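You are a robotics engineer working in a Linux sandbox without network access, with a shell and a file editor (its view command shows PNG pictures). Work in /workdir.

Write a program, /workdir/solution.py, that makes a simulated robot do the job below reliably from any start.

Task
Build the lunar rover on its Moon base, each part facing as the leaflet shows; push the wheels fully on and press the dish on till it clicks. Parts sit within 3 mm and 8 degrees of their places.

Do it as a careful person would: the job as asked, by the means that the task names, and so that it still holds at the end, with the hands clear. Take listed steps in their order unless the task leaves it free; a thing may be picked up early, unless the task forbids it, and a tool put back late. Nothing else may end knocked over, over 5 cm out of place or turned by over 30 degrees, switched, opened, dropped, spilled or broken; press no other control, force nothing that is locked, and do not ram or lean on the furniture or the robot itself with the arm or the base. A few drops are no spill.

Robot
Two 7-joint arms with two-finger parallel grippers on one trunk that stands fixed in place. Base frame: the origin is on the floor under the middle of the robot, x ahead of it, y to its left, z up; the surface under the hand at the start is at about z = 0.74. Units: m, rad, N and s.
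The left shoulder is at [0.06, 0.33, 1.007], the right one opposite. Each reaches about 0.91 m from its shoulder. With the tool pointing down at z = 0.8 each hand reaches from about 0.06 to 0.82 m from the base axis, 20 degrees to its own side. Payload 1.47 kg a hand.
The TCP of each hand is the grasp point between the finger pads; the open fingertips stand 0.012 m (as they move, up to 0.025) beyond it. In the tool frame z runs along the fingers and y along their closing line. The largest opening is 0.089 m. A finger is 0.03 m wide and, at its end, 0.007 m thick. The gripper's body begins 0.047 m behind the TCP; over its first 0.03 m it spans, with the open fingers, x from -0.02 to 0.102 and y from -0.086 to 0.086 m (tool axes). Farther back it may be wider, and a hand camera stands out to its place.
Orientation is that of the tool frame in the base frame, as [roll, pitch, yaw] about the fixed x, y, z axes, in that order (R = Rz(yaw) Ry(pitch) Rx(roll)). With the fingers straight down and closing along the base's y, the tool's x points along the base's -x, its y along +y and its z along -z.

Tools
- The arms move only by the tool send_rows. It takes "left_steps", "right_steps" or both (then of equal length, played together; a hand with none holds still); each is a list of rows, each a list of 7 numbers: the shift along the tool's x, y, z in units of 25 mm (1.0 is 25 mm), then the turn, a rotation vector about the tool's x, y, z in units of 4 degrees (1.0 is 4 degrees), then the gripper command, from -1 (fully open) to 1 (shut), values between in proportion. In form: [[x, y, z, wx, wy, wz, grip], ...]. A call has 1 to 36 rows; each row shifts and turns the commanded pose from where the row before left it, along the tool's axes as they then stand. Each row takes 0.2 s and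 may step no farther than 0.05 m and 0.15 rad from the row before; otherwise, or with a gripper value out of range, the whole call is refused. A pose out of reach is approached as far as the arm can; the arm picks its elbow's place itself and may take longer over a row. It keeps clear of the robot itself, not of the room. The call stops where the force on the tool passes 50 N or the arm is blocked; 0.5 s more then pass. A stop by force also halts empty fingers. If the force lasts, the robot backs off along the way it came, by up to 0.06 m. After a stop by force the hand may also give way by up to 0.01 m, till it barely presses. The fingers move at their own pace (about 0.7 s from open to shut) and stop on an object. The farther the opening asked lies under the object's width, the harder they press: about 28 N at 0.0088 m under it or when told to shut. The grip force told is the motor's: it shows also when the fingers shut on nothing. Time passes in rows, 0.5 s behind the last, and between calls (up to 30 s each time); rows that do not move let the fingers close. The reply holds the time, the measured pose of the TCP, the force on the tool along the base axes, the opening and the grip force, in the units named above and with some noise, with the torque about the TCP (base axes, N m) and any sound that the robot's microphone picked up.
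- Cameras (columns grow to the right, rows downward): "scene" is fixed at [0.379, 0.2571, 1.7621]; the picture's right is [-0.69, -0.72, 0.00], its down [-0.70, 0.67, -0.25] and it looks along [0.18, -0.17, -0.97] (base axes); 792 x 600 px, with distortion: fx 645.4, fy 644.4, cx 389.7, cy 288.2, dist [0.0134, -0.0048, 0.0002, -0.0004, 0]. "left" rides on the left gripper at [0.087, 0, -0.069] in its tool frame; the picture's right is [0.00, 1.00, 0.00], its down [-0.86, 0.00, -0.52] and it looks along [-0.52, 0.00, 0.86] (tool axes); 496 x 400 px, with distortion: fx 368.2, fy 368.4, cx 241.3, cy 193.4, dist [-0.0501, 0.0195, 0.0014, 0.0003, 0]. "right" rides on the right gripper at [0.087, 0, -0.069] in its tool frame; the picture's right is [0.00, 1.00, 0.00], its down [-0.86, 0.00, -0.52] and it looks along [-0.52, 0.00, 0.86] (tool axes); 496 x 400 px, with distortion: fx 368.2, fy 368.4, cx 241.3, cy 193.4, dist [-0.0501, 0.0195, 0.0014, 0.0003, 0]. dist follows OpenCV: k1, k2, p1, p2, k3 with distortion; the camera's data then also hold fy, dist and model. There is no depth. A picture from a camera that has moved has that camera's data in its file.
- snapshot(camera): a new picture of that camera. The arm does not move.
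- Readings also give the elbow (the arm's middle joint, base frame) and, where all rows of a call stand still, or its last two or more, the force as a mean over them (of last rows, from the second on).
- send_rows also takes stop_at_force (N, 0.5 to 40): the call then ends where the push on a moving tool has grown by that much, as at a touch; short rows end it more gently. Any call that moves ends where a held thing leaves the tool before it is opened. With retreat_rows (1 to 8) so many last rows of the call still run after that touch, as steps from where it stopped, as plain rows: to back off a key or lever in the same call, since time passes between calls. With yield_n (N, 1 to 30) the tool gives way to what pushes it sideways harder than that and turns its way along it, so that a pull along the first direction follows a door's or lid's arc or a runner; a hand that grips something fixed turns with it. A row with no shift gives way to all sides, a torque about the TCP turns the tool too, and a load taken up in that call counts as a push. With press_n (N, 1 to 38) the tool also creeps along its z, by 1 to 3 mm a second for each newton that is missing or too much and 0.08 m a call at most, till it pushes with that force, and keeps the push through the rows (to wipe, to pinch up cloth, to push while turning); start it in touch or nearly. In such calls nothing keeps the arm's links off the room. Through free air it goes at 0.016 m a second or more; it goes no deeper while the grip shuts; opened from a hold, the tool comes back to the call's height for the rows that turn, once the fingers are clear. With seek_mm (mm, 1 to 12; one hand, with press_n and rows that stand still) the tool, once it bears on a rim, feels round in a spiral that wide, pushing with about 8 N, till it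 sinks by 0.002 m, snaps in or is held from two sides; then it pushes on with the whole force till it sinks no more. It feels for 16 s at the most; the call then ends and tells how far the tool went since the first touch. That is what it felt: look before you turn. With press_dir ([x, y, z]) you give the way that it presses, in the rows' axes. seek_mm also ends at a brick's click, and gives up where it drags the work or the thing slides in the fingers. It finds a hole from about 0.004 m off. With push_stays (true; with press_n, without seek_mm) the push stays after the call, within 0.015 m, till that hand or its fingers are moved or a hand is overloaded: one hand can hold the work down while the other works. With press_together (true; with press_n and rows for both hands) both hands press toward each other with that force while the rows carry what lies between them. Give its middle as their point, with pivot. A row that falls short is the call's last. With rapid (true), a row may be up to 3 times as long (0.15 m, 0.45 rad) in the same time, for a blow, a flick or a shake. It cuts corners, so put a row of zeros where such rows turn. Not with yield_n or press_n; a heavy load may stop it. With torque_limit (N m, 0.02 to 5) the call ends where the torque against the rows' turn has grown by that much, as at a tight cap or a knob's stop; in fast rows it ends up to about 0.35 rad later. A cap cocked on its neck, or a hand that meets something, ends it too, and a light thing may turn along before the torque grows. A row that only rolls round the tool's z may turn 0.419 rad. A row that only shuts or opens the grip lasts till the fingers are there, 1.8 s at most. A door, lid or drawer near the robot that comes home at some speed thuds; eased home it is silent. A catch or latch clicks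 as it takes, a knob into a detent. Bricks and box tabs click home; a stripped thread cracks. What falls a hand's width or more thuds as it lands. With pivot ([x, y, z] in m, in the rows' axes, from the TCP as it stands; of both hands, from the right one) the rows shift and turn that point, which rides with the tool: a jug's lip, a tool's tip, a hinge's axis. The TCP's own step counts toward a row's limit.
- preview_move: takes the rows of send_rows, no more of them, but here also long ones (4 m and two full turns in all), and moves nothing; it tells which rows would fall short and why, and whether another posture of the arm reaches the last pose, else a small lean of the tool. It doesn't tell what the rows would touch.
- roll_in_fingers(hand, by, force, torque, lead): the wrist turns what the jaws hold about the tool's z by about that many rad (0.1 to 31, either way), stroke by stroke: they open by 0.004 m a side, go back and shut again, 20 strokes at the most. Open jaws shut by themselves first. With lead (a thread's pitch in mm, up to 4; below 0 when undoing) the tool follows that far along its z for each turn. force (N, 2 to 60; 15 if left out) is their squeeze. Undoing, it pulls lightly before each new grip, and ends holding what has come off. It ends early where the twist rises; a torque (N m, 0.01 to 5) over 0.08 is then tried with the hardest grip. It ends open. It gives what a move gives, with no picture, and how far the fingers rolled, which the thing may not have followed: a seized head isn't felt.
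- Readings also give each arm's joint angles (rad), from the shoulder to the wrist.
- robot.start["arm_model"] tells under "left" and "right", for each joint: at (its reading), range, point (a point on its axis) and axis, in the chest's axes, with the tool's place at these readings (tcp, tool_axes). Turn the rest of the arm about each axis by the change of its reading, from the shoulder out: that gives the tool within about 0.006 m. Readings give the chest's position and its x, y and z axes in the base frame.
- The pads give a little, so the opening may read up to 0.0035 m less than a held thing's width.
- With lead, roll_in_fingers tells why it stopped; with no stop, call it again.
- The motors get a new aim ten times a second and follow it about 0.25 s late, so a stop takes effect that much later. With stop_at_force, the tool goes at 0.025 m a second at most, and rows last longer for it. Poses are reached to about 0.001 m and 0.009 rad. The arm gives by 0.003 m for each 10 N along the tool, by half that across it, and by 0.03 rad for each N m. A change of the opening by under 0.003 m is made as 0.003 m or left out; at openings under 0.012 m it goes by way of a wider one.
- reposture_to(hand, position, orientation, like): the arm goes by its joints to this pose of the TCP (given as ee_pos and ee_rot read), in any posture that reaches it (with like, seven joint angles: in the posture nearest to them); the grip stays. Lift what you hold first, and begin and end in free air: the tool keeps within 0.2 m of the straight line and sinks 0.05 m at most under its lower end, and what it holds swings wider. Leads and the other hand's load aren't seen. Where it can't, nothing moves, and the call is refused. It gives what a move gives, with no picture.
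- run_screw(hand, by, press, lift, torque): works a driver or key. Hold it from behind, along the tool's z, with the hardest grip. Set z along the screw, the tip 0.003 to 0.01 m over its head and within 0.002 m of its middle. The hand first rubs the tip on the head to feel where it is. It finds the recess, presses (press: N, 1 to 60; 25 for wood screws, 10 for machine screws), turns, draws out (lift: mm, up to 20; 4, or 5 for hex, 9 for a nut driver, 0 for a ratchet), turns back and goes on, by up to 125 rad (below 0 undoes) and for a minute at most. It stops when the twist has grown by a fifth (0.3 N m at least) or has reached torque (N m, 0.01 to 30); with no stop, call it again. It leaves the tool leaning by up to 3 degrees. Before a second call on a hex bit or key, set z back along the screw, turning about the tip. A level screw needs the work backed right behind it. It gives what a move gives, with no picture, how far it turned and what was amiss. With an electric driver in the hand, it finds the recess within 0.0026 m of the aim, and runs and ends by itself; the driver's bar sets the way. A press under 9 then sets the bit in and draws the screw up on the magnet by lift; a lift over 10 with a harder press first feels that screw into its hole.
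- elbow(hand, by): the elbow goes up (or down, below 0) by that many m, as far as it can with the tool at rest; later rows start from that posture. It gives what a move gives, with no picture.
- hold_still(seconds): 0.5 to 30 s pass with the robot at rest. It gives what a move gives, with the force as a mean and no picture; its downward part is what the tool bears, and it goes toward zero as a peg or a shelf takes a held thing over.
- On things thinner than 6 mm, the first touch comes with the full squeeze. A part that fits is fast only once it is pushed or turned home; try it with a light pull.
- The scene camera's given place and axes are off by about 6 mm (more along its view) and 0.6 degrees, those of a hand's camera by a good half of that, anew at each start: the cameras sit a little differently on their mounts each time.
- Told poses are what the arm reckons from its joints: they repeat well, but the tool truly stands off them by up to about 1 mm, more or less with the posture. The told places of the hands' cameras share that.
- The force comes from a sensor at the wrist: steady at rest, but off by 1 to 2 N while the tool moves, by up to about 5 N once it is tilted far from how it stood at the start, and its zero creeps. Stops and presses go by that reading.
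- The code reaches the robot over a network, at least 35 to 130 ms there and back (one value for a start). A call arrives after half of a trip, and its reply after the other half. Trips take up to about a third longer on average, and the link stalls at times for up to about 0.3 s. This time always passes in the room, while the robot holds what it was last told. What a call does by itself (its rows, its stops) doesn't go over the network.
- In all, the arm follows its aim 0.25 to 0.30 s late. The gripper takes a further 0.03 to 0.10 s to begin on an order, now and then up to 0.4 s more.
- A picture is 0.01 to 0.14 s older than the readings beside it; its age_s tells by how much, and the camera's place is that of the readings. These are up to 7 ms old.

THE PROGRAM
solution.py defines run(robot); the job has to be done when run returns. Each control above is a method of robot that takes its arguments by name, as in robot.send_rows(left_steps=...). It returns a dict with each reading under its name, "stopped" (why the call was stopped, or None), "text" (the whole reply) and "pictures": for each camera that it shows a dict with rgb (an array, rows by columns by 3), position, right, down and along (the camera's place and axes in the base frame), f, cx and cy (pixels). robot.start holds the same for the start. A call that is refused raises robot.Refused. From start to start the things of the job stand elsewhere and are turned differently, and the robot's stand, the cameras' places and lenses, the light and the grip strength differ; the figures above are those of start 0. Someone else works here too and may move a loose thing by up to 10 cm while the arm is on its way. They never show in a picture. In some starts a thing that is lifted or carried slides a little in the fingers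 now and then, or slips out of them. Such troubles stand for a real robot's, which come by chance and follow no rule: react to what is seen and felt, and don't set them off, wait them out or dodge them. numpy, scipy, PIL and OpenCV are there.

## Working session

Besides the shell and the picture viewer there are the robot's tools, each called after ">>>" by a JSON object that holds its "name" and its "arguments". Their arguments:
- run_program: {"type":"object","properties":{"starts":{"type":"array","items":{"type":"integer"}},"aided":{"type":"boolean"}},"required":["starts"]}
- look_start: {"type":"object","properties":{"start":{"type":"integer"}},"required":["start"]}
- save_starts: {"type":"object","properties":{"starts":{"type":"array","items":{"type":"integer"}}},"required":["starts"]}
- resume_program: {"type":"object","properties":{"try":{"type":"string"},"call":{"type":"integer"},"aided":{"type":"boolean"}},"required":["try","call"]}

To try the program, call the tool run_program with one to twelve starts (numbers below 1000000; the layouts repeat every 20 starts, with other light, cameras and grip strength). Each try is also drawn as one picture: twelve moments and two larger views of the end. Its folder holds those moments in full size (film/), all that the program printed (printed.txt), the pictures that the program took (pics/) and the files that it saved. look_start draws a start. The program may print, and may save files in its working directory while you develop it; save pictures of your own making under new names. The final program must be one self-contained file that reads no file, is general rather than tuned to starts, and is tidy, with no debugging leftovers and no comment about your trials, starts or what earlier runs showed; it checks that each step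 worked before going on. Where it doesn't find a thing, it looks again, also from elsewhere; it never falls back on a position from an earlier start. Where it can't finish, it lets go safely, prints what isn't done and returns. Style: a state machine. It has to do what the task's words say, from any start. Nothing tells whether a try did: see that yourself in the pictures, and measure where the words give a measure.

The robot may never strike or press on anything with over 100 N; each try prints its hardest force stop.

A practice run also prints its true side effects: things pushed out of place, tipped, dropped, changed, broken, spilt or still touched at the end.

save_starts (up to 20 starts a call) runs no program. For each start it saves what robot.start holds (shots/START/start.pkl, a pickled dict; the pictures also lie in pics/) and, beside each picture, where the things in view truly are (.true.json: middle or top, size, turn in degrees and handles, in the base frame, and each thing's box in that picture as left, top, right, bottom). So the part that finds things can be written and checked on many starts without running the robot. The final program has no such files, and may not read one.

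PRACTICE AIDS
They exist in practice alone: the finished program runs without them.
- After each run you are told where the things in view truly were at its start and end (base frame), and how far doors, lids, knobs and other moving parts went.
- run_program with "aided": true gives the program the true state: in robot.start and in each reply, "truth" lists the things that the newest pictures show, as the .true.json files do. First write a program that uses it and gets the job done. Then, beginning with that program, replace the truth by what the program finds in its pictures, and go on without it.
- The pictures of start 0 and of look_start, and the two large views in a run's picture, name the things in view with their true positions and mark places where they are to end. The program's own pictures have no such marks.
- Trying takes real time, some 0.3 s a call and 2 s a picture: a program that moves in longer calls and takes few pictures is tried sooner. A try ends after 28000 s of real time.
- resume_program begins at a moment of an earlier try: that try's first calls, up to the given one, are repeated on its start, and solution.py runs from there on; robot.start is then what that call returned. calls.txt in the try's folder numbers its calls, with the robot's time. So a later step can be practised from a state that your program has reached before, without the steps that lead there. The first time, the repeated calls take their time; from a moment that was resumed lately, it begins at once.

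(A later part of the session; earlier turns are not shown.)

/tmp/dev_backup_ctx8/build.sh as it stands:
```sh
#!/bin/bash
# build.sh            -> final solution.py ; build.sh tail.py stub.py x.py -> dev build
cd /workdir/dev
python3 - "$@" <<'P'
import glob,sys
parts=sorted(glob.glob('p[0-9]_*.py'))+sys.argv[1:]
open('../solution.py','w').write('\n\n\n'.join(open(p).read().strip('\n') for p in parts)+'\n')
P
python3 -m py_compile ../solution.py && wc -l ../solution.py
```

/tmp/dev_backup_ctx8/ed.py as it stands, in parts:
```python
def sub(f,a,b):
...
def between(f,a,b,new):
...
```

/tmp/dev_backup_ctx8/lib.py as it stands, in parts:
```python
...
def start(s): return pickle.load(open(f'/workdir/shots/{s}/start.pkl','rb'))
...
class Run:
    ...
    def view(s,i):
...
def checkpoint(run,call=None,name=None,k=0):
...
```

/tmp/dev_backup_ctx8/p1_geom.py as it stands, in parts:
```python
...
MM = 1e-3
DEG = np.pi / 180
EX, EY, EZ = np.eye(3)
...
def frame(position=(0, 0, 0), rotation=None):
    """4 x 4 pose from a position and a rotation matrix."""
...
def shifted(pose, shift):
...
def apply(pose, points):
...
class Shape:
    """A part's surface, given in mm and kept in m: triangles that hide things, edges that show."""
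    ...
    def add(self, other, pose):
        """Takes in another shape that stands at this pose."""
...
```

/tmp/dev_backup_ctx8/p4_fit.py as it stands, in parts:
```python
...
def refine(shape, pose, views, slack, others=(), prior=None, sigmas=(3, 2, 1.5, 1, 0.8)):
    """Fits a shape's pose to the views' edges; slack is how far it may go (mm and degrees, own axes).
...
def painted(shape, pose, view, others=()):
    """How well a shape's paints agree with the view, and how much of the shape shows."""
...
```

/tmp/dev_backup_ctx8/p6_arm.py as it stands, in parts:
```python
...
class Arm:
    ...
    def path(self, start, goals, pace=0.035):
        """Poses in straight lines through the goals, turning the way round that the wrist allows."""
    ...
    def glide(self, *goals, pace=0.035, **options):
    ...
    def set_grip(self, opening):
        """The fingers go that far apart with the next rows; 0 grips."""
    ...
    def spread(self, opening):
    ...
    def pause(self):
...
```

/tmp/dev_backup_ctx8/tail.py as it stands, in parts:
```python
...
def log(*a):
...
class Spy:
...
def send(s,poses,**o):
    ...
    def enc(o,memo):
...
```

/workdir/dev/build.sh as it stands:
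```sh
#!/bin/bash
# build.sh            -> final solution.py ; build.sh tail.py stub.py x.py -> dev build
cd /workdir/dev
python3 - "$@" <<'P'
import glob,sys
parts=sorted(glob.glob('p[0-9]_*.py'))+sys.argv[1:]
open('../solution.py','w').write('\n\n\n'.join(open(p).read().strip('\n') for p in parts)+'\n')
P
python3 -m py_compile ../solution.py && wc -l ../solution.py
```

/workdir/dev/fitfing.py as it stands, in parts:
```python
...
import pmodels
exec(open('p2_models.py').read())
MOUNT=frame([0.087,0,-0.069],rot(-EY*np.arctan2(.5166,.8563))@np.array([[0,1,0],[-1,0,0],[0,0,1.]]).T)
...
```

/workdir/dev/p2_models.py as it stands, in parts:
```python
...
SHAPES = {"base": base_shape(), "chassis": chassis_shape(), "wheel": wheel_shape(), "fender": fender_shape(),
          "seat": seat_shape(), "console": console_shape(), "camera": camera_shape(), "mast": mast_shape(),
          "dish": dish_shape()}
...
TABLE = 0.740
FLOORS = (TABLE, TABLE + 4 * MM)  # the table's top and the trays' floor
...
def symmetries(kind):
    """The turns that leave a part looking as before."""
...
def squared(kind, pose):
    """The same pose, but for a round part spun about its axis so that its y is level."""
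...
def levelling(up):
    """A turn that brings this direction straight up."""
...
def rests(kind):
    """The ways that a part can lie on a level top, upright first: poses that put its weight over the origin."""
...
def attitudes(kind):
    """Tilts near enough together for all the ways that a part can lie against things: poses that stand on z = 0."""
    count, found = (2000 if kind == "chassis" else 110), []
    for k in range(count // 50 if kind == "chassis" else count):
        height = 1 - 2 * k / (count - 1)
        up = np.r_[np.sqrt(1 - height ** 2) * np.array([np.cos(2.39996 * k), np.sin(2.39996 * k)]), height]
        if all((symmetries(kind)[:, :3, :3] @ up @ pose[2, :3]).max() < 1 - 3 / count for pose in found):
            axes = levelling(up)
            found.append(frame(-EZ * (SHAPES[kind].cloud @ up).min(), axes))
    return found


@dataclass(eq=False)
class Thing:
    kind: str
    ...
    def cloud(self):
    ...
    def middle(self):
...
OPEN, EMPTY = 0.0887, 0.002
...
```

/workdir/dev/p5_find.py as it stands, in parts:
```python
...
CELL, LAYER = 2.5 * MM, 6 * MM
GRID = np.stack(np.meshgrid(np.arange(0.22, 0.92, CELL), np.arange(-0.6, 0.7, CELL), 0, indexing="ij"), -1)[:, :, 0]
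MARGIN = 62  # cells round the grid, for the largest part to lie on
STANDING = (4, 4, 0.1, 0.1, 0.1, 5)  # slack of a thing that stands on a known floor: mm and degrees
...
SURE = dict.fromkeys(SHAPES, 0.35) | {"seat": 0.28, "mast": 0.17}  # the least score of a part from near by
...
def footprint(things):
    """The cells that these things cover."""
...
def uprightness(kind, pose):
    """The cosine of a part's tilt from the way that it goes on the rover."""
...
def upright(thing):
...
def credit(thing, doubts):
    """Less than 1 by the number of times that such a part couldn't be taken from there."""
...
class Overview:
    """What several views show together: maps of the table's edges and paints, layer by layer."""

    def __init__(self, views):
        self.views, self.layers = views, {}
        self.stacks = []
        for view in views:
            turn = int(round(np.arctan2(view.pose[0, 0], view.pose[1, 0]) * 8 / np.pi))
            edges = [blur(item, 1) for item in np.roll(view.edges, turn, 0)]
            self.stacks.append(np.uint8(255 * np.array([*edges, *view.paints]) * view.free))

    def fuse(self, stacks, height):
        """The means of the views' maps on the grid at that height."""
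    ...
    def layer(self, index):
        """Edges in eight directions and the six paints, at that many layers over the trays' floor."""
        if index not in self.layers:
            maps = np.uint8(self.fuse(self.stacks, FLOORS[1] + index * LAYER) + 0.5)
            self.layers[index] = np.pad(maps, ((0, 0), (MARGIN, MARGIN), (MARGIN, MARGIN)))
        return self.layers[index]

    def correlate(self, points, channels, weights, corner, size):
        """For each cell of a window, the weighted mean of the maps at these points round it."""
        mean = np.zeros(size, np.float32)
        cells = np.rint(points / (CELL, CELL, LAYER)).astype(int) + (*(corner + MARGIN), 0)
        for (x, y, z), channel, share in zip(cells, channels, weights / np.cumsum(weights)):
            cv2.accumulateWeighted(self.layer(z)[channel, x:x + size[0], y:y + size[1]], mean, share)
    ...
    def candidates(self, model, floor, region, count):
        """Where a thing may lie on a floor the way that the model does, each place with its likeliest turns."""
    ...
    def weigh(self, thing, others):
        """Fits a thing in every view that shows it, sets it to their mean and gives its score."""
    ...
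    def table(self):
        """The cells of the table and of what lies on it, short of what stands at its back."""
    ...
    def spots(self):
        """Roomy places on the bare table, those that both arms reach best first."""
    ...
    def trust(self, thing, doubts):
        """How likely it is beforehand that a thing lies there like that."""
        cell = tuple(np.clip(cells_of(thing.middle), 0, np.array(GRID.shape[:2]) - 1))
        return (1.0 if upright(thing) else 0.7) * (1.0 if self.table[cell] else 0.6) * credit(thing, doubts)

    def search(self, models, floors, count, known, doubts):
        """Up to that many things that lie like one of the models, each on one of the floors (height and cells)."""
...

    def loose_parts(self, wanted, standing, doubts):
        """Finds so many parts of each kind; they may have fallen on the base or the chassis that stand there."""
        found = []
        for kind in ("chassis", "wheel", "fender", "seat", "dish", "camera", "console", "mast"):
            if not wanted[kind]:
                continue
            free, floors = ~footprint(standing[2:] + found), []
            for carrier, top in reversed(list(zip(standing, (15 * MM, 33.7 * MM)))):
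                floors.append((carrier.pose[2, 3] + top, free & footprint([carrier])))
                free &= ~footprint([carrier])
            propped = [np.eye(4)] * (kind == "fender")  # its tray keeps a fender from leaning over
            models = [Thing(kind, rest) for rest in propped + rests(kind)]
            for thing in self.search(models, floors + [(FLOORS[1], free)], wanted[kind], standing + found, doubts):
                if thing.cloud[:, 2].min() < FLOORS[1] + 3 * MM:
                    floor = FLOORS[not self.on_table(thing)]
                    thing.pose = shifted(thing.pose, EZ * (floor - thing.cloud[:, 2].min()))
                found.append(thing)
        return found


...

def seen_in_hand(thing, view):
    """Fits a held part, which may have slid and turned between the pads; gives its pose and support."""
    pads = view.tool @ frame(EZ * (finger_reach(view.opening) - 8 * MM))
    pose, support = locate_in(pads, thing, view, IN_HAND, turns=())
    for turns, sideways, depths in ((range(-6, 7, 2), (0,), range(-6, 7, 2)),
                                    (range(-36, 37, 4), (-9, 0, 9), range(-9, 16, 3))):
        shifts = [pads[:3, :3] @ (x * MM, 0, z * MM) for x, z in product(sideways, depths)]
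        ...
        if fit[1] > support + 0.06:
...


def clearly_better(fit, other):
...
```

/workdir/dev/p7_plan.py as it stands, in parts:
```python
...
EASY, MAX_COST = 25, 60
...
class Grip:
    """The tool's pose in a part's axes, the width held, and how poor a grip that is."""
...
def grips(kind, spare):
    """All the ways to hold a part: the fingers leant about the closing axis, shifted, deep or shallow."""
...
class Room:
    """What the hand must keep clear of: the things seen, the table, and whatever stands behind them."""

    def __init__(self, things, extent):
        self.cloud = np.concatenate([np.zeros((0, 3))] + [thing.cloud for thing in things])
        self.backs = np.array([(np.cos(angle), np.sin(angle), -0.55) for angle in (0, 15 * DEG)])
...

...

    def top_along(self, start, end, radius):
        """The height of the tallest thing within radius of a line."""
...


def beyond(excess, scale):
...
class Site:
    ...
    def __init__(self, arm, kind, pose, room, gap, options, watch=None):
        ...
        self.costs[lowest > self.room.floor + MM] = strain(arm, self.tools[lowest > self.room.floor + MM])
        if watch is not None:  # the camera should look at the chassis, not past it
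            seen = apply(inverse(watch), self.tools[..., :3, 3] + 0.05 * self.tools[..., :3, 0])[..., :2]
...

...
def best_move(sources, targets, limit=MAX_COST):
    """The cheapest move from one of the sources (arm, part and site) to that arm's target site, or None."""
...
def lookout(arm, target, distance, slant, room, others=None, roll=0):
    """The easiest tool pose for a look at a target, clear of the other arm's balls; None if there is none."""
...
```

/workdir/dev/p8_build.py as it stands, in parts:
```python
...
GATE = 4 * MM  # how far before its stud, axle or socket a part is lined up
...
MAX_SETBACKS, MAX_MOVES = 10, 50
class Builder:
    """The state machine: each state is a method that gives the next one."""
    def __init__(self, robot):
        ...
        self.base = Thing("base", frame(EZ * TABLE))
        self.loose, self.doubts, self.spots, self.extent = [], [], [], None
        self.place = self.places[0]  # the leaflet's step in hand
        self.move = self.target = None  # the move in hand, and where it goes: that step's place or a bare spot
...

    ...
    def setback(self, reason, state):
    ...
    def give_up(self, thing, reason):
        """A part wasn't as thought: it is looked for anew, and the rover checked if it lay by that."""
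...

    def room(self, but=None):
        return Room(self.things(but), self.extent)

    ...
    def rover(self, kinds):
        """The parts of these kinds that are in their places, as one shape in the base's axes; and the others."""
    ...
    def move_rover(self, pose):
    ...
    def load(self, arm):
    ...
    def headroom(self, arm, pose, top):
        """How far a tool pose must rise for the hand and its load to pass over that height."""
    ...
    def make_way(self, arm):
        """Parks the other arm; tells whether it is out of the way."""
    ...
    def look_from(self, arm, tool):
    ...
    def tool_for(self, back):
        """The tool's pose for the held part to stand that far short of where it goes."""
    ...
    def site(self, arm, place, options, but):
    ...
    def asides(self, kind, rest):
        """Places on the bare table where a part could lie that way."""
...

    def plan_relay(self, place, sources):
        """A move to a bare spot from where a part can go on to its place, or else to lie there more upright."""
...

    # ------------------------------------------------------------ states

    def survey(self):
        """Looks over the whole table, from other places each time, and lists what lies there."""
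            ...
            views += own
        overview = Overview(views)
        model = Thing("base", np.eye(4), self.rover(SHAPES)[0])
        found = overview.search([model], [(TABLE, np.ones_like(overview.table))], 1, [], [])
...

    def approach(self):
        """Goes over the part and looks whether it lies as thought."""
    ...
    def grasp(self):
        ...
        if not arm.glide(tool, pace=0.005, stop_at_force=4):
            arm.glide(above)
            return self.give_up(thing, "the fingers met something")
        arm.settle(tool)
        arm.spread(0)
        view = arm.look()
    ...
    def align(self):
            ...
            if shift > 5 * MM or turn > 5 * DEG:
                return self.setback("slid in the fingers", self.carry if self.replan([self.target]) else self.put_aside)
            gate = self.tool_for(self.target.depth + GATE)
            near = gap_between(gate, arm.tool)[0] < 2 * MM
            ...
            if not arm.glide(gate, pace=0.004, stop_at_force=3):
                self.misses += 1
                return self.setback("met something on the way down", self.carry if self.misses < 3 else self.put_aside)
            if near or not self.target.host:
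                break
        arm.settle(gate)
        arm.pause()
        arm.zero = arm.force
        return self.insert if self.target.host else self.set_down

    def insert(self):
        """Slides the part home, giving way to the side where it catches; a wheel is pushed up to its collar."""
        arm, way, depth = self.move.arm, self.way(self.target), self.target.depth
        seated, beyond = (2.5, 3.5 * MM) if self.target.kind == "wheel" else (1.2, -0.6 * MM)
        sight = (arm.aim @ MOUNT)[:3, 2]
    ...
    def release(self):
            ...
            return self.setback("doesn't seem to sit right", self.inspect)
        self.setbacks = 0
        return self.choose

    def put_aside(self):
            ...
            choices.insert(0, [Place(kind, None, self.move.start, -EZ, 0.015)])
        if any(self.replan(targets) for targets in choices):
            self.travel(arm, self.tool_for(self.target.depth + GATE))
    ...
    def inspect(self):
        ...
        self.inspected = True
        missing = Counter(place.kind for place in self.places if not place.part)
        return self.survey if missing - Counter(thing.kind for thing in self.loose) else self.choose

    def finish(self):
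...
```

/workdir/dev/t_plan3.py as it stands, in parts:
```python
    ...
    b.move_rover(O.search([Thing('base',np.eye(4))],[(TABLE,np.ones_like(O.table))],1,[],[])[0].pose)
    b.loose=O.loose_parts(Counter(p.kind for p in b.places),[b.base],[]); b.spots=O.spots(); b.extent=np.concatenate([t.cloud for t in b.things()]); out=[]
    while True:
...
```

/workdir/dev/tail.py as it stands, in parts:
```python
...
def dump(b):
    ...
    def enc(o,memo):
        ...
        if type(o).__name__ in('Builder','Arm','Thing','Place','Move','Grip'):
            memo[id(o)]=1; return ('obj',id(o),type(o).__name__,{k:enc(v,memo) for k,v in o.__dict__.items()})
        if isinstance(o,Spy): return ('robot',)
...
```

```bash
cd /workdir/dev && python3 - <<'P'
from ed import *
# ---- models
between('p2_models.py','    count, found = (2000','@dataclass(eq=False)\nclass Thing','''    count, found = (420 if kind == "chassis" else 110), []
    for k in range(36 if kind == "chassis" else count):
        height = 1 - 2 * k / (count - 1)
        up = np.r_[np.sqrt(1 - height ** 2) * np.array([np.cos(2.39996 * k), np.sin(2.39996 * k)]), height]
        if all((symmetries(kind)[:, :3, :3] @ up @ pose[2, :3]).max() < 1 - 3 / count for pose in found):
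            found.append(squared(kind, frame(-EZ * (SHAPES[kind].cloud @ up).min(), levelling(up))))
    return found


''')
# ---- finding
sub('p5_find.py','''    def __init__(self, views):
        self.views, self.layers = views, {}
''','''    def __init__(self, views, clutter=None):
        self.views, self.clutter, self.layers = views, clutter or {}, {}
''')
sub('p5_find.py','''            maps = np.uint8(self.fuse(self.stacks, FLOORS[1] + index * LAYER) + 0.5)
            self.layers[index] = np.pad(maps, ((0, 0), (MARGIN, MARGIN), (MARGIN, MARGIN)))
        return self.layers[index]
''','''            maps = np.uint8(self.fuse(self.stacks, FLOORS[1] + index * LAYER) + 0.5)
            maps = self.layers[index] = np.pad(maps, ((0, 0), (MARGIN, MARGIN), (MARGIN, MARGIN)))
            maps[:8] -= np.minimum(maps[:8], self.clutter.get(index, 0))
        return self.layers[index]

    def as_clutter(self):
        """The share of its edges that a later overview passes over, as it looks for what has come to lie anew."""
        return {index: maps[:8] // 2 for index, maps in self.layers.items()}
''')
sub('p5_find.py','''        return (1.0 if upright(thing) else 0.7) * (1.0 if self.table[cell] else 0.6) * credit(thing, doubts)
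''','''        odd = 1.0 if self.clutter or upright(thing) else 0.7
        return odd * (1.0 if self.table[cell] else 0.6) * credit(thing, doubts)
''')
between('p5_find.py','    def loose_parts(','            propped =','''    def loose_parts(self, wanted, standing, known, doubts):
        """Finds so many more parts of each kind; they may have fallen on the base or the chassis that stand there."""
        found = []
        for kind in ("chassis", "wheel", "fender", "seat", "dish", "camera", "console", "mast"):
            if not wanted[kind]:
                continue
            free, floors = ~footprint(standing[2:] + known + found), []
            for carrier, top in reversed(list(zip(standing, (15 * MM, 33.7 * MM)))):
                floors.append((carrier.pose[2, 3] + top, free & footprint([carrier])))
                free &= ~footprint([carrier])
            floors.append((FLOORS[1], free))
''')
sub('p5_find.py','''self.search(models, floors + [(FLOORS[1], free)], wanted[kind], standing + found, doubts):''','''self.search(models, floors, wanted[kind], standing + known + found, doubts):''')
sub('p5_find.py','''def seen_in_hand(''','''def fit_to(thing, views, slack, others):
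    """Fits a thing to several views at once; gives its pose and score."""
    offset = inverse(frame(thing.middle)) @ thing.pose
    axes, support = refine(Shape().add(thing.shape, offset), frame(thing.middle), views, slack, others,
                           sigmas=(4, 3, 2, 2, 1.5, 1, 0.8))
    agreement = np.mean([painted(thing.shape, axes @ offset, view, others)[0] for view in views])
    return axes @ offset, support * (0.3 + 0.7 * agreement)


def seen_all_round(thing, views, others):
    """The pose and score of a part that may lie any way up, and on anything."""
    overview, region = Overview(views), np.linalg.norm(GRID[..., :2] - thing.middle[:2], axis=2) < 0.025
    floors = np.arange(TABLE + 2 * MM, thing.cloud[:, 2].min() + 0.03, 12 * MM)
    trials = sorted((trial for attitude, floor in product(attitudes(thing.kind), floors)
                     for trial in overview.candidates(Thing(thing.kind, attitude), floor, region, 1)),
                    key=lambda trial: -trial[0])
    best = max((fit_to(trial, views, (4, 4, 4, 10, 10, 10), others) for _, trial in trials[:30]),
               key=lambda fit: fit[1], default=(thing.pose, 0))
    resting = fit_to(thing, views, STANDING, others)
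    pose, score = best if clearly_better(best, resting) else resting
    sunk = max(0.0, TABLE - apply(pose, thing.shape.cloud)[:, 2].min())
    return squared(thing.kind, shifted(pose, EZ * sunk)), score


def seen_in_hand(''')
# ---- planning
sub('p7_plan.py','''    """What the hand must keep clear of: the things seen, the table, and whatever stands behind them."""

    def __init__(self, things, extent):
''','''    """What the hand must keep clear of: the things seen, the table, whatever stands behind them, and failed grips."""

    def __init__(self, things, extent, failures=()):
        self.failures = failures
''')
sub('p7_plan.py','''    def top_along(''','''    def misgivings(self, tools):
        """The cost of setting the fingertips where they have failed before."""
        cost = 0.0
        for failure in self.failures:
            gaps = np.linalg.norm((tools - failure)[..., :3, :] @ (0, 0, 0.02, 1), axis=-1)
            cost += 15 * np.exp(-beyond(gaps, 0.01)) * (tools[..., :3, 1] @ failure[:3, 1]) ** 4
        return cost

    def top_along(''')
sub('p7_plan.py','''        if watch is not None:''','''        self.costs += room.misgivings(self.tools)
        if watch is not None:''')
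# ---- builder
sub('p8_build.py','''        self.loose, self.doubts, self.spots, self.extent = [], [], [], None
''','''        self.loose, self.unsure = [], []  # the parts that lie about, and those of them that need a look all round
        self.doubts, self.failures = [], []  # things that weren't as thought, and tool poses that did no good
        self.spots, self.extent, self.clutter = [], None, None
''')
sub('p8_build.py','return Room(self.things(but), self.extent)','return Room(self.things(but), self.extent, self.failures)')
between('p8_build.py','    def plan_relay(','    # ------------------------------------------------------------ states','''    def plan_relay(self, place, sources, limit):
        """A move to a bare spot from where a part can go on to its place, or else to lie there more upright."""
        best, targets, kind = None, self.targets(place), place.kind
        for rest in rests(kind) + attitudes(kind) * (kind == "dish"):  # a dish set on its rim tips upright
            for aside in self.asides(kind, rest):
                move = best_move(sources, self.targets(aside), 2 * limit)
                if move:
                    onward = best_move(self.sources([Thing(kind, aside.pose)]), targets)
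                    gain = uprightness(kind, rest) - uprightness(kind, move.start)
                    cost = move.cost / 2 + (onward.cost if onward else 300 - 100 * gain if gain > 0.1 else np.inf)
                    if cost < limit:
                        best, limit = (move, aside), cost
            if best and limit < 2 * MAX_COST:
                break
        return best

    def plan(self, places, things):
        """Plans a move of one of these parts to the hardest of the places, or a relay; tells whether there is any."""
        sources = self.sources(things)
        plans = [(best_move(sources, self.targets(place)), place) for place in places]
        move, self.place = max(plans, key=lambda plan: plan[0].cost if plan[0] else -1)
        self.move, self.target = move, self.place
        if move and move.cost < EASY:
            return True
        blocker = None if move else self.blocker(self.place)
        if blocker:
            self.place, sources = blocker, self.sources([blocker.part])
        relay = self.plan_relay(self.place, sources, move.cost - 5 if move else np.inf)
        if relay:
            self.move, self.target = relay
        return self.move is not None

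    def replan(self, targets, limit):
        """Picks the place that the part goes to most easily as it is now held; tells whether there is any."""
        grip = Grip(inverse(self.held), self.move.grip.width, 0)
        for target in targets:
            cost, end = self.site(self.move.arm, target, [grip], self.move.thing).best(0)
            if cost < limit:
                limit, self.target, self.move.grip, self.move.end = cost, target, grip, end
        return self.move.grip is grip

''')
between('p8_build.py','        overview = Overview(views)\n','    def approach(self):','''        overview, standing = Overview(views, self.clutter), [self.base] + self.built
        model = Thing("base", np.eye(4), self.rover(SHAPES)[0])
        found = overview.search([model], [(TABLE, np.ones_like(overview.table))], 1, [], [])
        if not found:
            return self.setback("the base isn't found", self.survey)
        self.move_rover(found[0].pose)
        known = [thing for thing in self.loose if overview.weigh(thing, standing) > 0.6 * SURE[thing.kind]]
        found = overview.loose_parts(self.missing(known), standing, known, self.doubts)
        self.loose, self.unsure = known + found, [thing for thing in found if self.clutter or not upright(thing)]
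        self.spots = overview.spots()
        if not self.clutter:
            self.extent = np.concatenate([thing.cloud for thing in self.things()])
            self.clutter = overview.as_clutter()
        return self.choose

    def examine(self):
        """Looks from all round at a part that has been moved or has fallen, to see just how it lies."""
        thing = self.unsure.pop()
        arm, distance = self.arms[int(thing.middle[1] < 0)], 0.22 + np.ptp(thing.shape.cloud, axis=0).max() / 2
        tools = [lookout(arm, thing.middle, distance, 25, self.room(), roll=roll * DEG) for roll in (50, 170, 290)]
        views = [self.look_from(arm, tool) for tool in tools if tool is not None]
        pose, score = seen_all_round(thing, views, self.things(thing)) if views else (thing.pose, 0)
        if score > SURE[thing.kind] * credit(thing, self.doubts):
            thing.pose = pose
        else:
            self.doubts.append(thing)
            self.loose.remove(thing)
        return self.choose

    def choose(self):
        """Takes the leaflet's next step and plans which arm brings which part; fallen parts go first."""
        if self.unsure:
            return self.examine
        self.place = next((place for place in self.places if not place.done), self.places[-1])
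        self.moves += 1
        if self.moves > MAX_MOVES or self.setbacks > MAX_SETBACKS:
            return self.finish
        if self.place.done:
            return self.press if not self.clicked else self.finish if self.inspected else self.inspect
        alike = [place for place in self.places if place.kind == self.place.kind and not place.done]
        things = [thing for thing in self.loose if thing.kind == self.place.kind]
        askew = [place for place in alike if place.part]
        if askew:
            alike, things = askew[:1], [askew[0].part]
        if not things:
            return self.setback("not found", self.survey)
        self.misses, self.inspected = 0, False
        fallen = [thing for thing in things if uprightness(thing.kind, thing.pose) < 0.85]
        for group, self.spare in ((fallen, True), (things, False), (things, True)):
            if group and self.plan(alike, group):
                return self.approach
        self.doubts += things
        self.loose = [thing for thing in self.loose if thing not in things]
        self.failures.clear()
        return self.setback("no way to bring it", self.inspect if askew else self.survey)

''')
sub('p8_build.py','''    def room(self, but=None):''','''    def missing(self, loose):
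        """How many parts of each kind are neither on the rover nor among these."""
        return Counter(place.kind for place in self.places if not place.part) - Counter(thing.kind for thing in loose)

    def room(self, but=None):''')
sub('p8_build.py','''        missing = Counter(place.kind for place in self.places if not place.part)
        return self.survey if missing - Counter(thing.kind for thing in self.loose) else self.choose
''','''        return self.survey if self.missing(self.loose) else self.choose
''')
sub('p8_build.py','''            arm.glide(above)
            return self.give_up(thing, "the fingers met something")
''','''            arm.glide(above)
            self.failures.append(tool)
            return self.give_up(thing, "the fingers met something")
''')
sub('p8_build.py','''            arm.glide(above)
            return self.give_up(thing, "the grip failed")
''','''            arm.glide(above)
            self.failures.append(tool)
            return self.give_up(thing, "the grip failed")
''')
sub('p8_build.py','''                return self.setback("slid in the fingers", self.carry if self.replan([self.target]) else self.put_aside)
''','''                onward = self.carry if self.replan([self.target], EASY) else self.put_aside
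                return self.setback("slid in the fingers", onward)
''')
sub('p8_build.py','''        self.misses += 1
        if arm.opening < EMPTY:
            self.held = None
            return self.inspect if self.built else self.survey
''','''        arm.pause()
        if self.misses > 2:
            self.failures.append(self.move.end @ self.move.grip.pose)
        self.misses += 1
        if arm.opening < EMPTY:
            self.held = None
            return self.inspect if self.built else self.survey
''')
sub('p8_build.py','any(self.replan(targets) for targets in choices)','any(self.replan(targets, MAX_COST) for targets in choices)')
sub('p8_build.py','''        self.setbacks = 0
        return self.choose
''','''        self.setbacks, self.failures = 0, []
        return self.choose
''')
sub('tail.py',"{k:enc(v,memo) for k,v in o.__dict__.items()})","{k:enc(v if k!='clutter' else v and {-99:0},memo) for k,v in o.__dict__.items()})")
sub('t_plan3.py',"[b.base],[]); b.spots","[b.base],[],[]); b.spots")
P
cat > t_lead.py <<'P'
from lib import *
for n in sys.argv[1:]:
    r=Run('021_start'+n); b=checkpoint(r,name='choose'); i0=min(i for _,ids in r.log['close'] for i in ids)-8
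    V0,T0=survey('021_start'+n); O0=Overview(V0); [O0.layer(k) for k in range(14)]
    V=[r.view(i) for i in range(i0,i0+8)]; O=Overview(V,O0.as_clutter()); standing=[b.base]+b.built; t0=time.time(); del O0,V0
    known=[t for t in T0 if t.kind not in('base','chassis') and O.weigh(t,standing)>.6*SURE[t.kind]]
    A=[a for f in glob.glob('/tmp/any_*.pkl') for a in pickle.load(open(f,'rb')) if a[0]==n]
    for _,o,ids,k,pose in A:
        others=[Thing(a[3],a[4]) for a in A if a[1] is not o]; t0=time.time(); c=np.array(o['centre'])
        F=O.loose_parts(Counter({k:1}),standing,known+others,[]); t1=time.time()
        if not F or np.linalg.norm((F[0].middle-c)[:2])>.03: print(n,k,o.get('tilt'),c,'NOT FOUND',[t.middle.round(2) for t in F],flush=True); continue
        t=F[0]; e0=(t.middle-c)*1e3; views=[r.view(i) for i in ids]; rest=fit_to(t,views,STANDING,standing+known+others)[1]
        p,q=seen_all_round(t,views,standing+known+others); t.pose=p
        tilt=np.degrees(np.arccos(np.clip(p[2,0 if k=='wheel' else 2],-1,1)))
        print(n,k,o.get('tilt'),'survey err',e0.round(),'-> tilt %.0f'%tilt,'err',((t.middle-c)*1e3).round(),'low %.0f'%(t.cloud[:,2].min()*1e3),'score %.2f (rest %.2f)'%(q,rest),'%.0fs+%.0fs'%(t1-t0,time.time()-t1),flush=True)
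P
./build.sh; ls /tmp/any_*; (timeout 575 python3 t_lead.py 301 302 303 > /tmp/la.txt 2>&1 & timeout 575 python3 t_lead.py 304 308 > /tmp/lb.txt 2>&1; wait); cat /tmp/la.txt /tmp/lb.txt
```

```text
2135 ../solution.py
/tmp/any_301.pkl
/tmp/any_303.pkl
301 fender 9 survey err [ 1. -0. -3.] -> tilt 10 err [1. 1. 0.] low 740 score 0.60 (rest 0.36) 4s+10s
301 dish 164 survey err [-2. -0.  3.] -> tilt 164 err [1. 0. 0.] low 740 score 0.60 (rest 0.26) 2s+4s
301 fender 29 survey err [ 0.  0. -5.] -> tilt 29 err [ 0. -0. -1.] low 790 score 0.70 (rest 0.35) 3s+19s
301 seat 90 survey err [-3. -2. -0.] -> tilt 89 err [-0. -1. -0.] low 740 score 0.47 (rest 0.47) 2s+12s
301 wheel 162 survey err [ 2.  1. -4.] -> tilt 18 err [ 0. -0. -1.] low 740 score 0.71 (rest 0.33) 0s+3s
301 seat 90 survey err [-2. -1. -0.] -> tilt 90 err [-0.  0. -0.] low 740 score 0.54 (rest 0.54) 2s+11s
301 camera 92 survey err [-2. -1. -0.] -> tilt 93 err [ 0. -0. -0.] low 740 score 0.52 (rest 0.52) 2s+9s
301 console 90 survey err [-0. -1. -0.] -> tilt 90 err [-0. -0. -0.] low 744 score 0.43 (rest 0.43) 2s+9s
302 dish 115 [ 0.475 -0.158  0.769] NOT FOUND [array([ 0.73, -0.44,  0.76])]
302 fender 90 survey err [-1. -3.  0.] -> tilt 90 err [-0. -0.  0.] low 740 score 0.49 (rest 0.49) 3s+10s
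302 fender 15 survey err [-5. -3.  2.] -> tilt 15 err [-0. -0.  0.] low 740 score 0.62 (rest 0.32) 3s+9s
302 mast 92 survey err [-1. -1.  4.] -> tilt 92 err [ 0.  0. -0.] low 740 score 0.48 (rest 0.27) 1s+4s
302 console 89 survey err [ 0. -1. -2.] -> tilt 90 err [-0. -0.  0.] low 740 score 0.66 (rest 0.36) 2s+9s
302 camera 108 survey err [ 0. -0. -5.] -> tilt 108 err [-0.  1. -1.] low 740 score 0.74 (rest 0.39) 2s+8s
302 seat 0 survey err [ 0. -0. -0.] -> tilt 0 err [ 0. -0. -0.] low 744 score 0.52 (rest 0.52) 2s+13s
302 seat 90 survey err [-1. -0. -0.] -> tilt 90 err [-1.  0. -0.] low 744 score 0.50 (rest 0.50) 2s+16s
303 dish 0 [ 0.433 -0.112  0.79 ] NOT FOUND [array([ 0.63, -0.35,  0.76])]
303 wheel 174 survey err [ 0.  0. -3.] -> tilt 175 err [ 0.  0. -1.] low 744 score 0.77 (rest 0.58) 1s+4s
303 fender 165 survey err [  3.  -0. -12.] -> tilt 165 err [ 0.  1. -1.] low 743 score 0.72 (rest 0.22) 3s+10s
303 mast 92 survey err [-0.  1. -1.] -> tilt 92 err [ 0. -0. -1.] low 755 score 0.17 (rest 0.17) 1s+4s
303 camera 0 survey err [ 0.  1. -1.] -> tilt 1 err [ 1. -1. -1.] low 789 score 0.45 (rest 0.09) 2s+17s
303 seat 90 survey err [  3.   2. -12.] -> tilt 89 err [ 1. -1. -1.] low 755 score 0.43 (rest 0.14) 2s+11s
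303 console 100 [0.397 0.352 0.762] NOT FOUND [array([0.55, 0.17, 0.81])]
303 seat 0 survey err [ 1.  1. -0.] -> tilt 0 err [ 2.  0. -0.] low 744 score 0.42 (rest 0.42) 1s+11s
304 mast 92 survey err [ 0. -1. -0.] -> tilt 92 err [ 2.  1. -0.] low 740 score 0.58 (rest 0.58) 1s+4s
304 fender 34 survey err [  0.  -5. -11.] -> tilt 34 err [-1.  0. -1.] low 790 score 0.55 (rest 0.16) 3s+19s
304 dish 0 survey err [-1.  2.  3.] -> tilt 0 err [ 0.  0. -1.] low 740 score 0.46 (rest 0.18) 1s+4s
304 fender 90 survey err [-2.  2. -1.] -> tilt 90 err [ 0. -0. -0.] low 740 score 0.50 (rest 0.43) 2s+10s
304 seat 72 survey err [-2.  2. -1.] -> tilt 74 err [ 0.  0. -1.] low 740 score 0.46 (rest 0.46) 2s+12s
304 seat 90 survey err [-7.  2. -0.] -> tilt 91 err [0. 0. 0.] low 740 score 0.46 (rest 0.13) 1s+12s
304 console 90 survey err [-1.  1. -0.] -> tilt 90 err [-0.  0. -0.] low 740 score 0.44 (rest 0.44) 2s+9s
304 wheel 11 survey err [ 0.  3. -5.] -> tilt 15 err [-0. -0. -0.] low 743 score 0.51 (rest 0.33) 0s+4s
304 camera 0 survey err [-0.  2. -0.] -> tilt 0 err [-0.  0. -0.] low 744 score 0.56 (rest 0.56) 2s+9s
308 dish 150 survey err [-3. -1.  0.] -> tilt 150 err [-0. -0.  1.] low 740 score 0.69 (rest 0.53) 3s+4s
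308 mast 92 survey err [-5. -1. -0.] -> tilt 91 err [ 1. -1.  0.] low 740 score 0.65 (rest 0.38) 1s+4s
308 fender 180 survey err [-3. -1.  0.] -> tilt 180 err [ 1. -1.  0.] low 740 score 0.57 (rest 0.57) 3s+9s
308 fender 180 survey err [-3. -2.  4.] -> tilt 179 err [ 1. -1.  1.] low 740 score 0.76 (rest 0.42) 2s+9s
308 wheel 17 survey err [  4.   4. -19.] -> tilt 17 err [ 1. -1. -2.] low 755 score 0.75 (rest 0.20) 1s+4s
308 seat 90 survey err [-3. -3. -0.] -> tilt 89 err [-1. -1.  0.] low 740 score 0.60 (rest 0.52) 2s+12s
308 console 114 survey err [-1. -1. -8.] -> tilt 114 err [ 0. -1. -0.] low 740 score 0.71 (rest 0.32) 2s+10s
308 camera 0 survey err [-4. -2. -0.] -> tilt 1 err [-0. -0. -0.] low 740 score 0.57 (rest 0.48) 2s+11s
308 seat 0 survey err [-1. -2. -0.] -> tilt 0 err [-0. -1. -1.] low 744 score 0.49 (rest 0.49) 2s+15s
```

```bash
cd /workdir/dev && cat > x8.py <<'P'
# test of the recovery: some parts are let fall once on their way
import random
DROPS=[]; RND=random.Random(0)
def HOOK(b,state):
    RND.seed(int(b.robot.start['left_ee_pos'][0]*1e4)+int(b.robot.start['right_ee_pos'][1]*1e4)*1000)
    DROPS.extend(RND.sample(['wheel','fender','fender','seat','console','camera','mast','dish'],3)); log('drops',DROPS)
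    return state
_carry=Builder.carry
def carry(b):
    kind=b.move.thing.kind
    if kind not in DROPS or b.target is not b.place or b.misses: return _carry(b)
    DROPS.remove(kind); arm=b.move.arm; b.make_way(arm)
    goal=b.tool_for(b.target.depth+GATE); top=b.room(b.move.thing).top_along(arm.aim[:3,3],goal[:3,3],.13)
    st=shifted(arm.aim,EZ*b.headroom(arm,arm.aim,top)); en=shifted(goal,EZ*b.headroom(arm,goal,top))
    ok=arm.glide(st); P=arm.path(arm.aim,[en],pace=.02); k=RND.randrange(1,max(2,len(P)//2))
    ok=ok and arm.send(P[:k])
    if ok:
        arm.set_grip(OPEN); arm.send(P[k:k+3]); arm.spread(0); log('DROPPED',kind,'at',(P[k]@b.held)[:3,3].round(3))
    return b.setback("the way was cut short",b.put_aside)
Builder.carry=carry
P
./build.sh tail.py x8.py
```

```text
2296 ../solution.py
```

>>> {"name": "run_program", "arguments": {"starts": [310,311,312,313,314,316], "aided": true}}

```text
start 310: the program ran to its end; ended at 2969 s after 2216 calls; force stops 0; side effects: none; picture: runs/022_start310/film.png
truly, at the start (base frame, m): moon base middle [0.441, 0.005, 0.756], turned -81.0 degrees; rover chassis middle [0.414, 0.32, 0.77], turned -87.0 degrees; rover wheel middle [0.345, -0.19, 0.77], turned -111.0 degrees; orange fender middle [0.435, -0.193, 0.758], turned -90.0 degrees; rover wheel middle [0.345, -0.24, 0.77], turned -111.0 degrees; orange fender middle [0.435, -0.266, 0.758], turned -90.0 degrees; rover wheel middle [0.345, -0.29, 0.77], turned -111.0 degrees; orange fender middle [0.53, -0.193, 0.758], turned -90.0 degrees; rover wheel middle [0.345, -0.34, 0.77], turned -111.0 degrees; orange fender middle [0.53, -0.266, 0.758], turned -90.0 degrees; blue rover seat middle [0.407, 0.207, 0.767], turned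 -87.0 degrees; blue rover seat middle [0.472, 0.21, 0.767], turned -87.0 degrees; black console middle [0.347, 0.207, 0.764], turned -87.0 degrees; gold camera middle [0.537, 0.213, 0.763], turned -87.0 degrees; antenna mast middle [0.54, -0.343, 0.777], turned -90.0 degrees; gold dish antenna middle [0.47, -0.329, 0.761], turned -173.0 degrees
truly, at the end (base frame, m): moon base middle [0.432, 0.017, 0.756], turned -77.0 degrees; rover chassis middle [0.42, 0.009, 0.797], turned -64.0 degrees; rover wheel middle [0.512, -0.007, 0.804], turned -147.0 degrees; orange fender middle [0.508, 0.005, 0.82], turned -64.0 degrees; rover wheel middle [0.325, 0.069, 0.765], turned -51.0 degrees; orange fender middle [0.386, -0.052, 0.833], turned -64.0 degrees; rover wheel middle [0.389, -0.065, 0.817], turned -139.0 degrees; orange fender middle [0.345, 0.028, 0.816], turned 117.0 degrees; rover wheel middle [0.464, 0.09, 0.784], turned 0.0 degrees; orange fender middle [0.468, 0.086, 0.803], turned 117.0 degrees; blue rover seat middle [0.456, 0.01, 0.828], turned -64.0 degrees; blue rover seat middle [0.438, 0.047, 0.821], turned -64.0 degrees; black console middle [0.409, 0.01, 0.826], turned -64.0 degrees; gold camera middle [0.342, -0.048, 0.838], turned -64.0 degrees; antenna mast middle [0.324, -0.002, 0.842], turned 116.0 degrees; gold dish antenna middle [0.329, 0.127, 0.757], turned 40.0 degrees
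wheel: the way was cut short
wheel: the fingers met something
seat: the way was cut short
dish: the way was cut short
dish: its place isn't where it was
dish: its place isn't where it was
dish: its place isn't where it was
dish: no table felt under it
dish: its place isn't where it was
dish: its place isn't where it was
dish: its place isn't where it was
dish: its place isn't where it was
dish: its place isn't where it was
dish: its place isn't where it was
Not done: dish, the dish's click
real 2791 s, calls 2216, pics 292

start 311: the program ran to its end; ended at 1240 s after 957 calls; force stops 0; side effects: none; picture: runs/022_start311/film.png
truly, at the start (base frame, m): moon base middle [0.393, 0.096, 0.756], turned -114.0 degrees; rover chassis middle [0.414, 0.399, 0.77], turned -83.0 degrees; rover wheel middle [0.345, -0.09, 0.77], turned -112.0 degrees; orange fender middle [0.435, -0.093, 0.758], turned -90.0 degrees; rover wheel middle [0.345, -0.14, 0.77], turned -112.0 degrees; orange fender middle [0.435, -0.166, 0.758], turned -90.0 degrees; rover wheel middle [0.345, -0.19, 0.77], turned -112.0 degrees; orange fender middle [0.53, -0.093, 0.758], turned -90.0 degrees; rover wheel middle [0.345, -0.24, 0.77], turned -112.0 degrees; orange fender middle [0.53, -0.166, 0.758], turned -90.0 degrees; blue rover seat middle [0.415, 0.287, 0.767], turned -83.0 degrees; blue rover seat middle [0.48, 0.294, 0.767], turned -83.0 degrees; black console middle [0.355, 0.283, 0.764], turned -83.0 degrees; gold camera middle [0.544, 0.302, 0.763], turned -83.0 degrees; antenna mast middle [0.54, -0.243, 0.777], turned -90.0 degrees; gold dish antenna middle [0.47, -0.237, 0.761], turned -18.0 degrees
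truly, at the end (base frame, m): moon base middle [0.393, 0.096, 0.756], turned -114.0 degrees; rover chassis middle [0.386, 0.1, 0.782], turned -114.0 degrees; orange fender middle [0.434, -0.093, 0.758], turned -91.0 degrees; rover wheel middle [0.353, 0.174, 0.786], turned 158.0 degrees; orange fender middle [0.435, -0.166, 0.758], turned -90.0 degrees; rover wheel middle [0.432, 0.019, 0.786], turned -24.0 degrees; orange fender middle [0.493, -0.132, 0.758], turned 162.0 degrees; orange fender middle [0.53, -0.166, 0.758], turned -90.0 degrees; blue rover seat middle [0.415, 0.287, 0.767], turned -83.0 degrees; blue rover seat middle [0.48, 0.294, 0.767], turned -83.0 degrees; black console middle [0.355, 0.283, 0.764], turned -83.0 degrees; gold camera middle [0.544, 0.302, 0.763], turned -83.0 degrees; antenna mast middle [0.54, -0.243, 0.777], turned -90.0 degrees; gold dish antenna middle [0.47, -0.237, 0.761], turned -18.0 degrees; cream rover tray middle [0.44, -0.165, 0.755], turned -90.0 degrees; teal rover tray middle [0.421, 0.366, 0.745], turned -83.0 degrees
fender: the way was cut short
fender: the hand didn't get there
fender: the hand didn't get there
fender: the hand didn't get there
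fender: the hand didn't get there
fender: the hand didn't get there
fender: the hand didn't get there
fender: the hand didn't get there
fender: the hand didn't get there
fender: the hand didn't get there
fender: the hand didn't get there
Not done: fender, fender, fender, fender, seat, seat, console, camera, mast, dish, the dish's click
real 1228 s, calls 957, pics 122

start 312: the program ran to its end; ended at 1714 s after 1248 calls; force stops 0; side effects: none; picture: runs/022_start312/film.png
truly, at the start (base frame, m): moon base middle [0.505, 0.021, 0.756], turned 57.0 degrees; rover chassis middle [0.537, 0.319, 0.77], turned -90.0 degrees; rover wheel middle [0.445, -0.19, 0.77], turned -114.0 degrees; orange fender middle [0.535, -0.193, 0.758], turned -90.0 degrees; rover wheel middle [0.445, -0.24, 0.77], turned -114.0 degrees; orange fender middle [0.535, -0.266, 0.758], turned -90.0 degrees; rover wheel middle [0.445, -0.29, 0.77], turned -114.0 degrees; orange fender middle [0.63, -0.193, 0.758], turned -90.0 degrees; rover wheel middle [0.445, -0.34, 0.77], turned -114.0 degrees; orange fender middle [0.63, -0.266, 0.758], turned -90.0 degrees; blue rover seat middle [0.525, 0.207, 0.767], turned -90.0 degrees; blue rover seat middle [0.59, 0.207, 0.767], turned -90.0 degrees; black console middle [0.465, 0.21, 0.764], turned -90.0 degrees; gold camera middle [0.654, 0.207, 0.763], turned -90.0 degrees; antenna mast middle [0.64, -0.343, 0.777], turned -90.0 degrees; gold dish antenna middle [0.573, -0.342, 0.761], turned -19.0 degrees
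truly, at the end (base frame, m): moon base middle [0.505, 0.021, 0.756], turned 57.0 degrees; rover chassis middle [0.511, 0.017, 0.782], turned 57.0 degrees; rover wheel middle [0.592, 0.03, 0.786], turned 121.0 degrees; orange fender middle [0.536, -0.055, 0.804], turned -123.0 degrees; rover wheel middle [0.418, 0.012, 0.786], turned 128.0 degrees; orange fender middle [0.587, 0.023, 0.804], turned 57.0 degrees; rover wheel middle [0.478, 0.104, 0.786], turned 145.0 degrees; orange fender middle [0.474, 0.097, 0.804], turned 57.0 degrees; rover wheel middle [0.532, -0.062, 0.786], turned -31.0 degrees; orange fender middle [0.423, 0.019, 0.804], turned -123.0 degrees; blue rover seat middle [0.475, 0.016, 0.813], turned 56.0 degrees; blue rover seat middle [0.498, 0.051, 0.813], turned 57.0 degrees; black console middle [0.522, 0.01, 0.81], turned 57.0 degrees; gold camera middle [0.607, -0.017, 0.809], turned 57.0 degrees; antenna mast middle [0.578, -0.055, 0.823], turned -56.0 degrees; gold dish antenna middle [0.578, -0.055, 0.865], turned -75.0 degrees
camera: the way was cut short
mast: the way was cut short
dish: the way was cut short
The rover is built.
real 2011 s, calls 1248, pics 150

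start 313: the program ran to its end; ended at 1818 s after 1337 calls; force stops 0; side effects: none; picture: runs/022_start313/film.png
truly, at the start (base frame, m): moon base middle [0.52, 0.039, 0.756], turned -81.0 degrees; rover chassis middle [0.528, 0.354, 0.77], turned -94.0 degrees; rover wheel middle [0.445, -0.14, 0.77], turned -107.0 degrees; orange fender middle [0.535, -0.143, 0.758], turned -90.0 degrees; rover wheel middle [0.445, -0.19, 0.77], turned -107.0 degrees; orange fender middle [0.535, -0.216, 0.758], turned -90.0 degrees; rover wheel middle [0.445, -0.24, 0.77], turned -107.0 degrees; orange fender middle [0.63, -0.143, 0.758], turned -90.0 degrees; rover wheel middle [0.445, -0.29, 0.77], turned -107.0 degrees; orange fender middle [0.63, -0.216, 0.758], turned -90.0 degrees; blue rover seat middle [0.508, 0.243, 0.767], turned -94.0 degrees; blue rover seat middle [0.572, 0.238, 0.767], turned -94.0 degrees; black console middle [0.448, 0.25, 0.764], turned -94.0 degrees; gold camera middle [0.637, 0.234, 0.763], turned -94.0 degrees; antenna mast middle [0.64, -0.293, 0.777], turned -90.0 degrees; gold dish antenna middle [0.537, -0.313, 0.761], turned -112.0 degrees
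truly, at the end (base frame, m): moon base middle [0.52, 0.039, 0.756], turned -81.0 degrees; rover chassis middle [0.512, 0.038, 0.782], turned -81.0 degrees; rover wheel middle [0.444, 0.083, 0.786], turned -171.0 degrees; orange fender middle [0.459, -0.018, 0.804], turned -81.0 degrees; rover wheel middle [0.578, 0.104, 0.786], turned -10.0 degrees; orange fender middle [0.445, 0.074, 0.804], turned 99.0 degrees; rover wheel middle [0.461, -0.026, 0.786], turned -17.0 degrees; orange fender middle [0.593, 0.004, 0.804], turned -81.0 degrees; rover wheel middle [0.595, -0.005, 0.786], turned 7.0 degrees; orange fender middle [0.579, 0.095, 0.804], turned 99.0 degrees; blue rover seat middle [0.537, 0.063, 0.813], turned -81.0 degrees; blue rover seat middle [0.544, 0.022, 0.813], turned -81.0 degrees; black console middle [0.5, 0.036, 0.81], turned -81.0 degrees; gold camera middle [0.418, -0.002, 0.809], turned -81.0 degrees; antenna mast middle [0.414, 0.046, 0.823], turned -74.0 degrees; gold dish antenna middle [0.414, 0.046, 0.865], turned 2.0 degrees
wheel: the way was cut short
fender: the way was cut short
fender: the fingers met something
seat: the way was cut short
seat: slid in the fingers
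The rover is built.
real 2121 s, calls 1337, pics 163

start 314: the program ran to its end; ended at 2106 s after 1433 calls; force stops 0; side effects: none; picture: runs/022_start314/film.png
truly, at the start (base frame, m): moon base middle [0.527, -0.045, 0.756], turned 107.0 degrees; rover chassis middle [0.544, 0.254, 0.77], turned -85.0 degrees; rover wheel middle [0.439, -0.249, 0.77], turned -104.0 degrees; orange fender middle [0.529, -0.249, 0.758], turned -88.0 degrees; rover wheel middle [0.441, -0.299, 0.77], turned -104.0 degrees; orange fender middle [0.532, -0.322, 0.758], turned -88.0 degrees; rover wheel middle [0.443, -0.349, 0.77], turned -104.0 degrees; orange fender middle [0.624, -0.246, 0.758], turned -88.0 degrees; rover wheel middle [0.444, -0.399, 0.77], turned -104.0 degrees; orange fender middle [0.627, -0.319, 0.758], turned -88.0 degrees; blue rover seat middle [0.542, 0.142, 0.767], turned -85.0 degrees; blue rover seat middle [0.606, 0.147, 0.767], turned -85.0 degrees; black console middle [0.482, 0.139, 0.764], turned -85.0 degrees; gold camera middle [0.671, 0.153, 0.763], turned -85.0 degrees; antenna mast middle [0.639, -0.395, 0.777], turned -88.0 degrees; gold dish antenna middle [0.544, -0.396, 0.761], turned -88.0 degrees
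truly, at the end (base frame, m): moon base middle [0.527, -0.045, 0.756], turned 107.0 degrees; rover chassis middle [0.534, -0.043, 0.782], turned 106.0 degrees; orange fender middle [0.579, 0.019, 0.804], turned 106.0 degrees; rover wheel middle [0.576, 0.028, 0.786], turned -49.0 degrees; orange fender middle [0.605, -0.07, 0.804], turned -73.0 degrees; blue rover seat middle [0.708, 0.121, 0.765], turned 143.0 degrees; black console middle [0.482, 0.139, 0.764], turned -85.0 degrees; gold camera middle [0.676, 0.166, 0.763], turned -89.0 degrees; antenna mast middle [0.639, -0.395, 0.777], turned -88.0 degrees; gold dish antenna middle [0.544, -0.396, 0.761], turned -88.0 degrees; cream rover tray middle [0.536, -0.321, 0.755], turned -88.0 degrees; teal rover tray middle [0.55, 0.221, 0.745], turned -85.0 degrees; yellow duster middle [0.693, -0.576, 0.756], its own corners [[0.738, -0.542, 0.741], [0.803, -0.629, 0.741], [0.599, -0.536, 0.745], [0.581, -0.503, 0.751]], 24% lying open
fender: the way was cut short
seat: the way was cut short
seat: not found
seat: no way to bring it
seat: not found
seat: no way to bring it
seat: no way to bring it
seat: not found
seat: not found
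seat: not found
seat: not found
seat: not where it was
seat: not found
Not done: seat, console, camera, mast, dish, the dish's click
real 2205 s, calls 1433, pics 201

start 316: the program ran to its end; ended at 1708 s after 1254 calls; force stops 0; side effects: none; picture: runs/022_start316/film.png
truly, at the start (base frame, m): moon base middle [0.537, -0.041, 0.756], turned -86.0 degrees; rover chassis middle [0.479, 0.257, 0.77], turned -92.0 degrees; rover wheel middle [0.395, -0.24, 0.77], turned -106.0 degrees; orange fender middle [0.485, -0.243, 0.758], turned -90.0 degrees; rover wheel middle [0.395, -0.29, 0.77], turned -106.0 degrees; orange fender middle [0.485, -0.316, 0.758], turned -90.0 degrees; rover wheel middle [0.395, -0.34, 0.77], turned -106.0 degrees; orange fender middle [0.58, -0.243, 0.758], turned -90.0 degrees; rover wheel middle [0.395, -0.39, 0.77], turned -106.0 degrees; orange fender middle [0.58, -0.316, 0.758], turned -90.0 degrees; blue rover seat middle [0.462, 0.145, 0.767], turned -92.0 degrees; blue rover seat middle [0.527, 0.143, 0.767], turned -92.0 degrees; black console middle [0.402, 0.151, 0.764], turned -92.0 degrees; gold camera middle [0.592, 0.14, 0.763], turned -92.0 degrees; antenna mast middle [0.59, -0.393, 0.777], turned -90.0 degrees; gold dish antenna middle [0.495, -0.391, 0.761], turned -90.0 degrees
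truly, at the end (base frame, m): moon base middle [0.537, -0.041, 0.756], turned -86.0 degrees; rover chassis middle [0.529, -0.042, 0.782], turned -87.0 degrees; rover wheel middle [0.472, -0.1, 0.786], turned -27.0 degrees; orange fender middle [0.602, 0.009, 0.804], turned 93.0 degrees; rover wheel middle [0.601, 0.018, 0.786], turned -18.0 degrees; orange fender middle [0.467, 0.001, 0.804], turned 93.0 degrees; rover wheel middle [0.466, 0.01, 0.786], turned -174.0 degrees; orange fender middle [0.607, -0.084, 0.804], turned -87.0 degrees; rover wheel middle [0.608, -0.092, 0.786], turned -19.0 degrees; orange fender middle [0.472, -0.091, 0.804], turned -87.0 degrees; blue rover seat middle [0.557, -0.019, 0.813], turned -87.0 degrees; blue rover seat middle [0.56, -0.06, 0.813], turned -87.0 degrees; black console middle [0.517, -0.042, 0.81], turned -87.0 degrees; gold camera middle [0.432, -0.071, 0.809], turned -87.0 degrees; antenna mast middle [0.433, -0.023, 0.823], turned 95.0 degrees; gold dish antenna middle [0.433, -0.023, 0.865], turned 77.0 degrees
fender: the way was cut short
fender: the fingers met something
fender: the fingers met something
camera: the way was cut short
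dish: the way was cut short
The rover is built.
real 2061 s, calls 1254, pics 158
```

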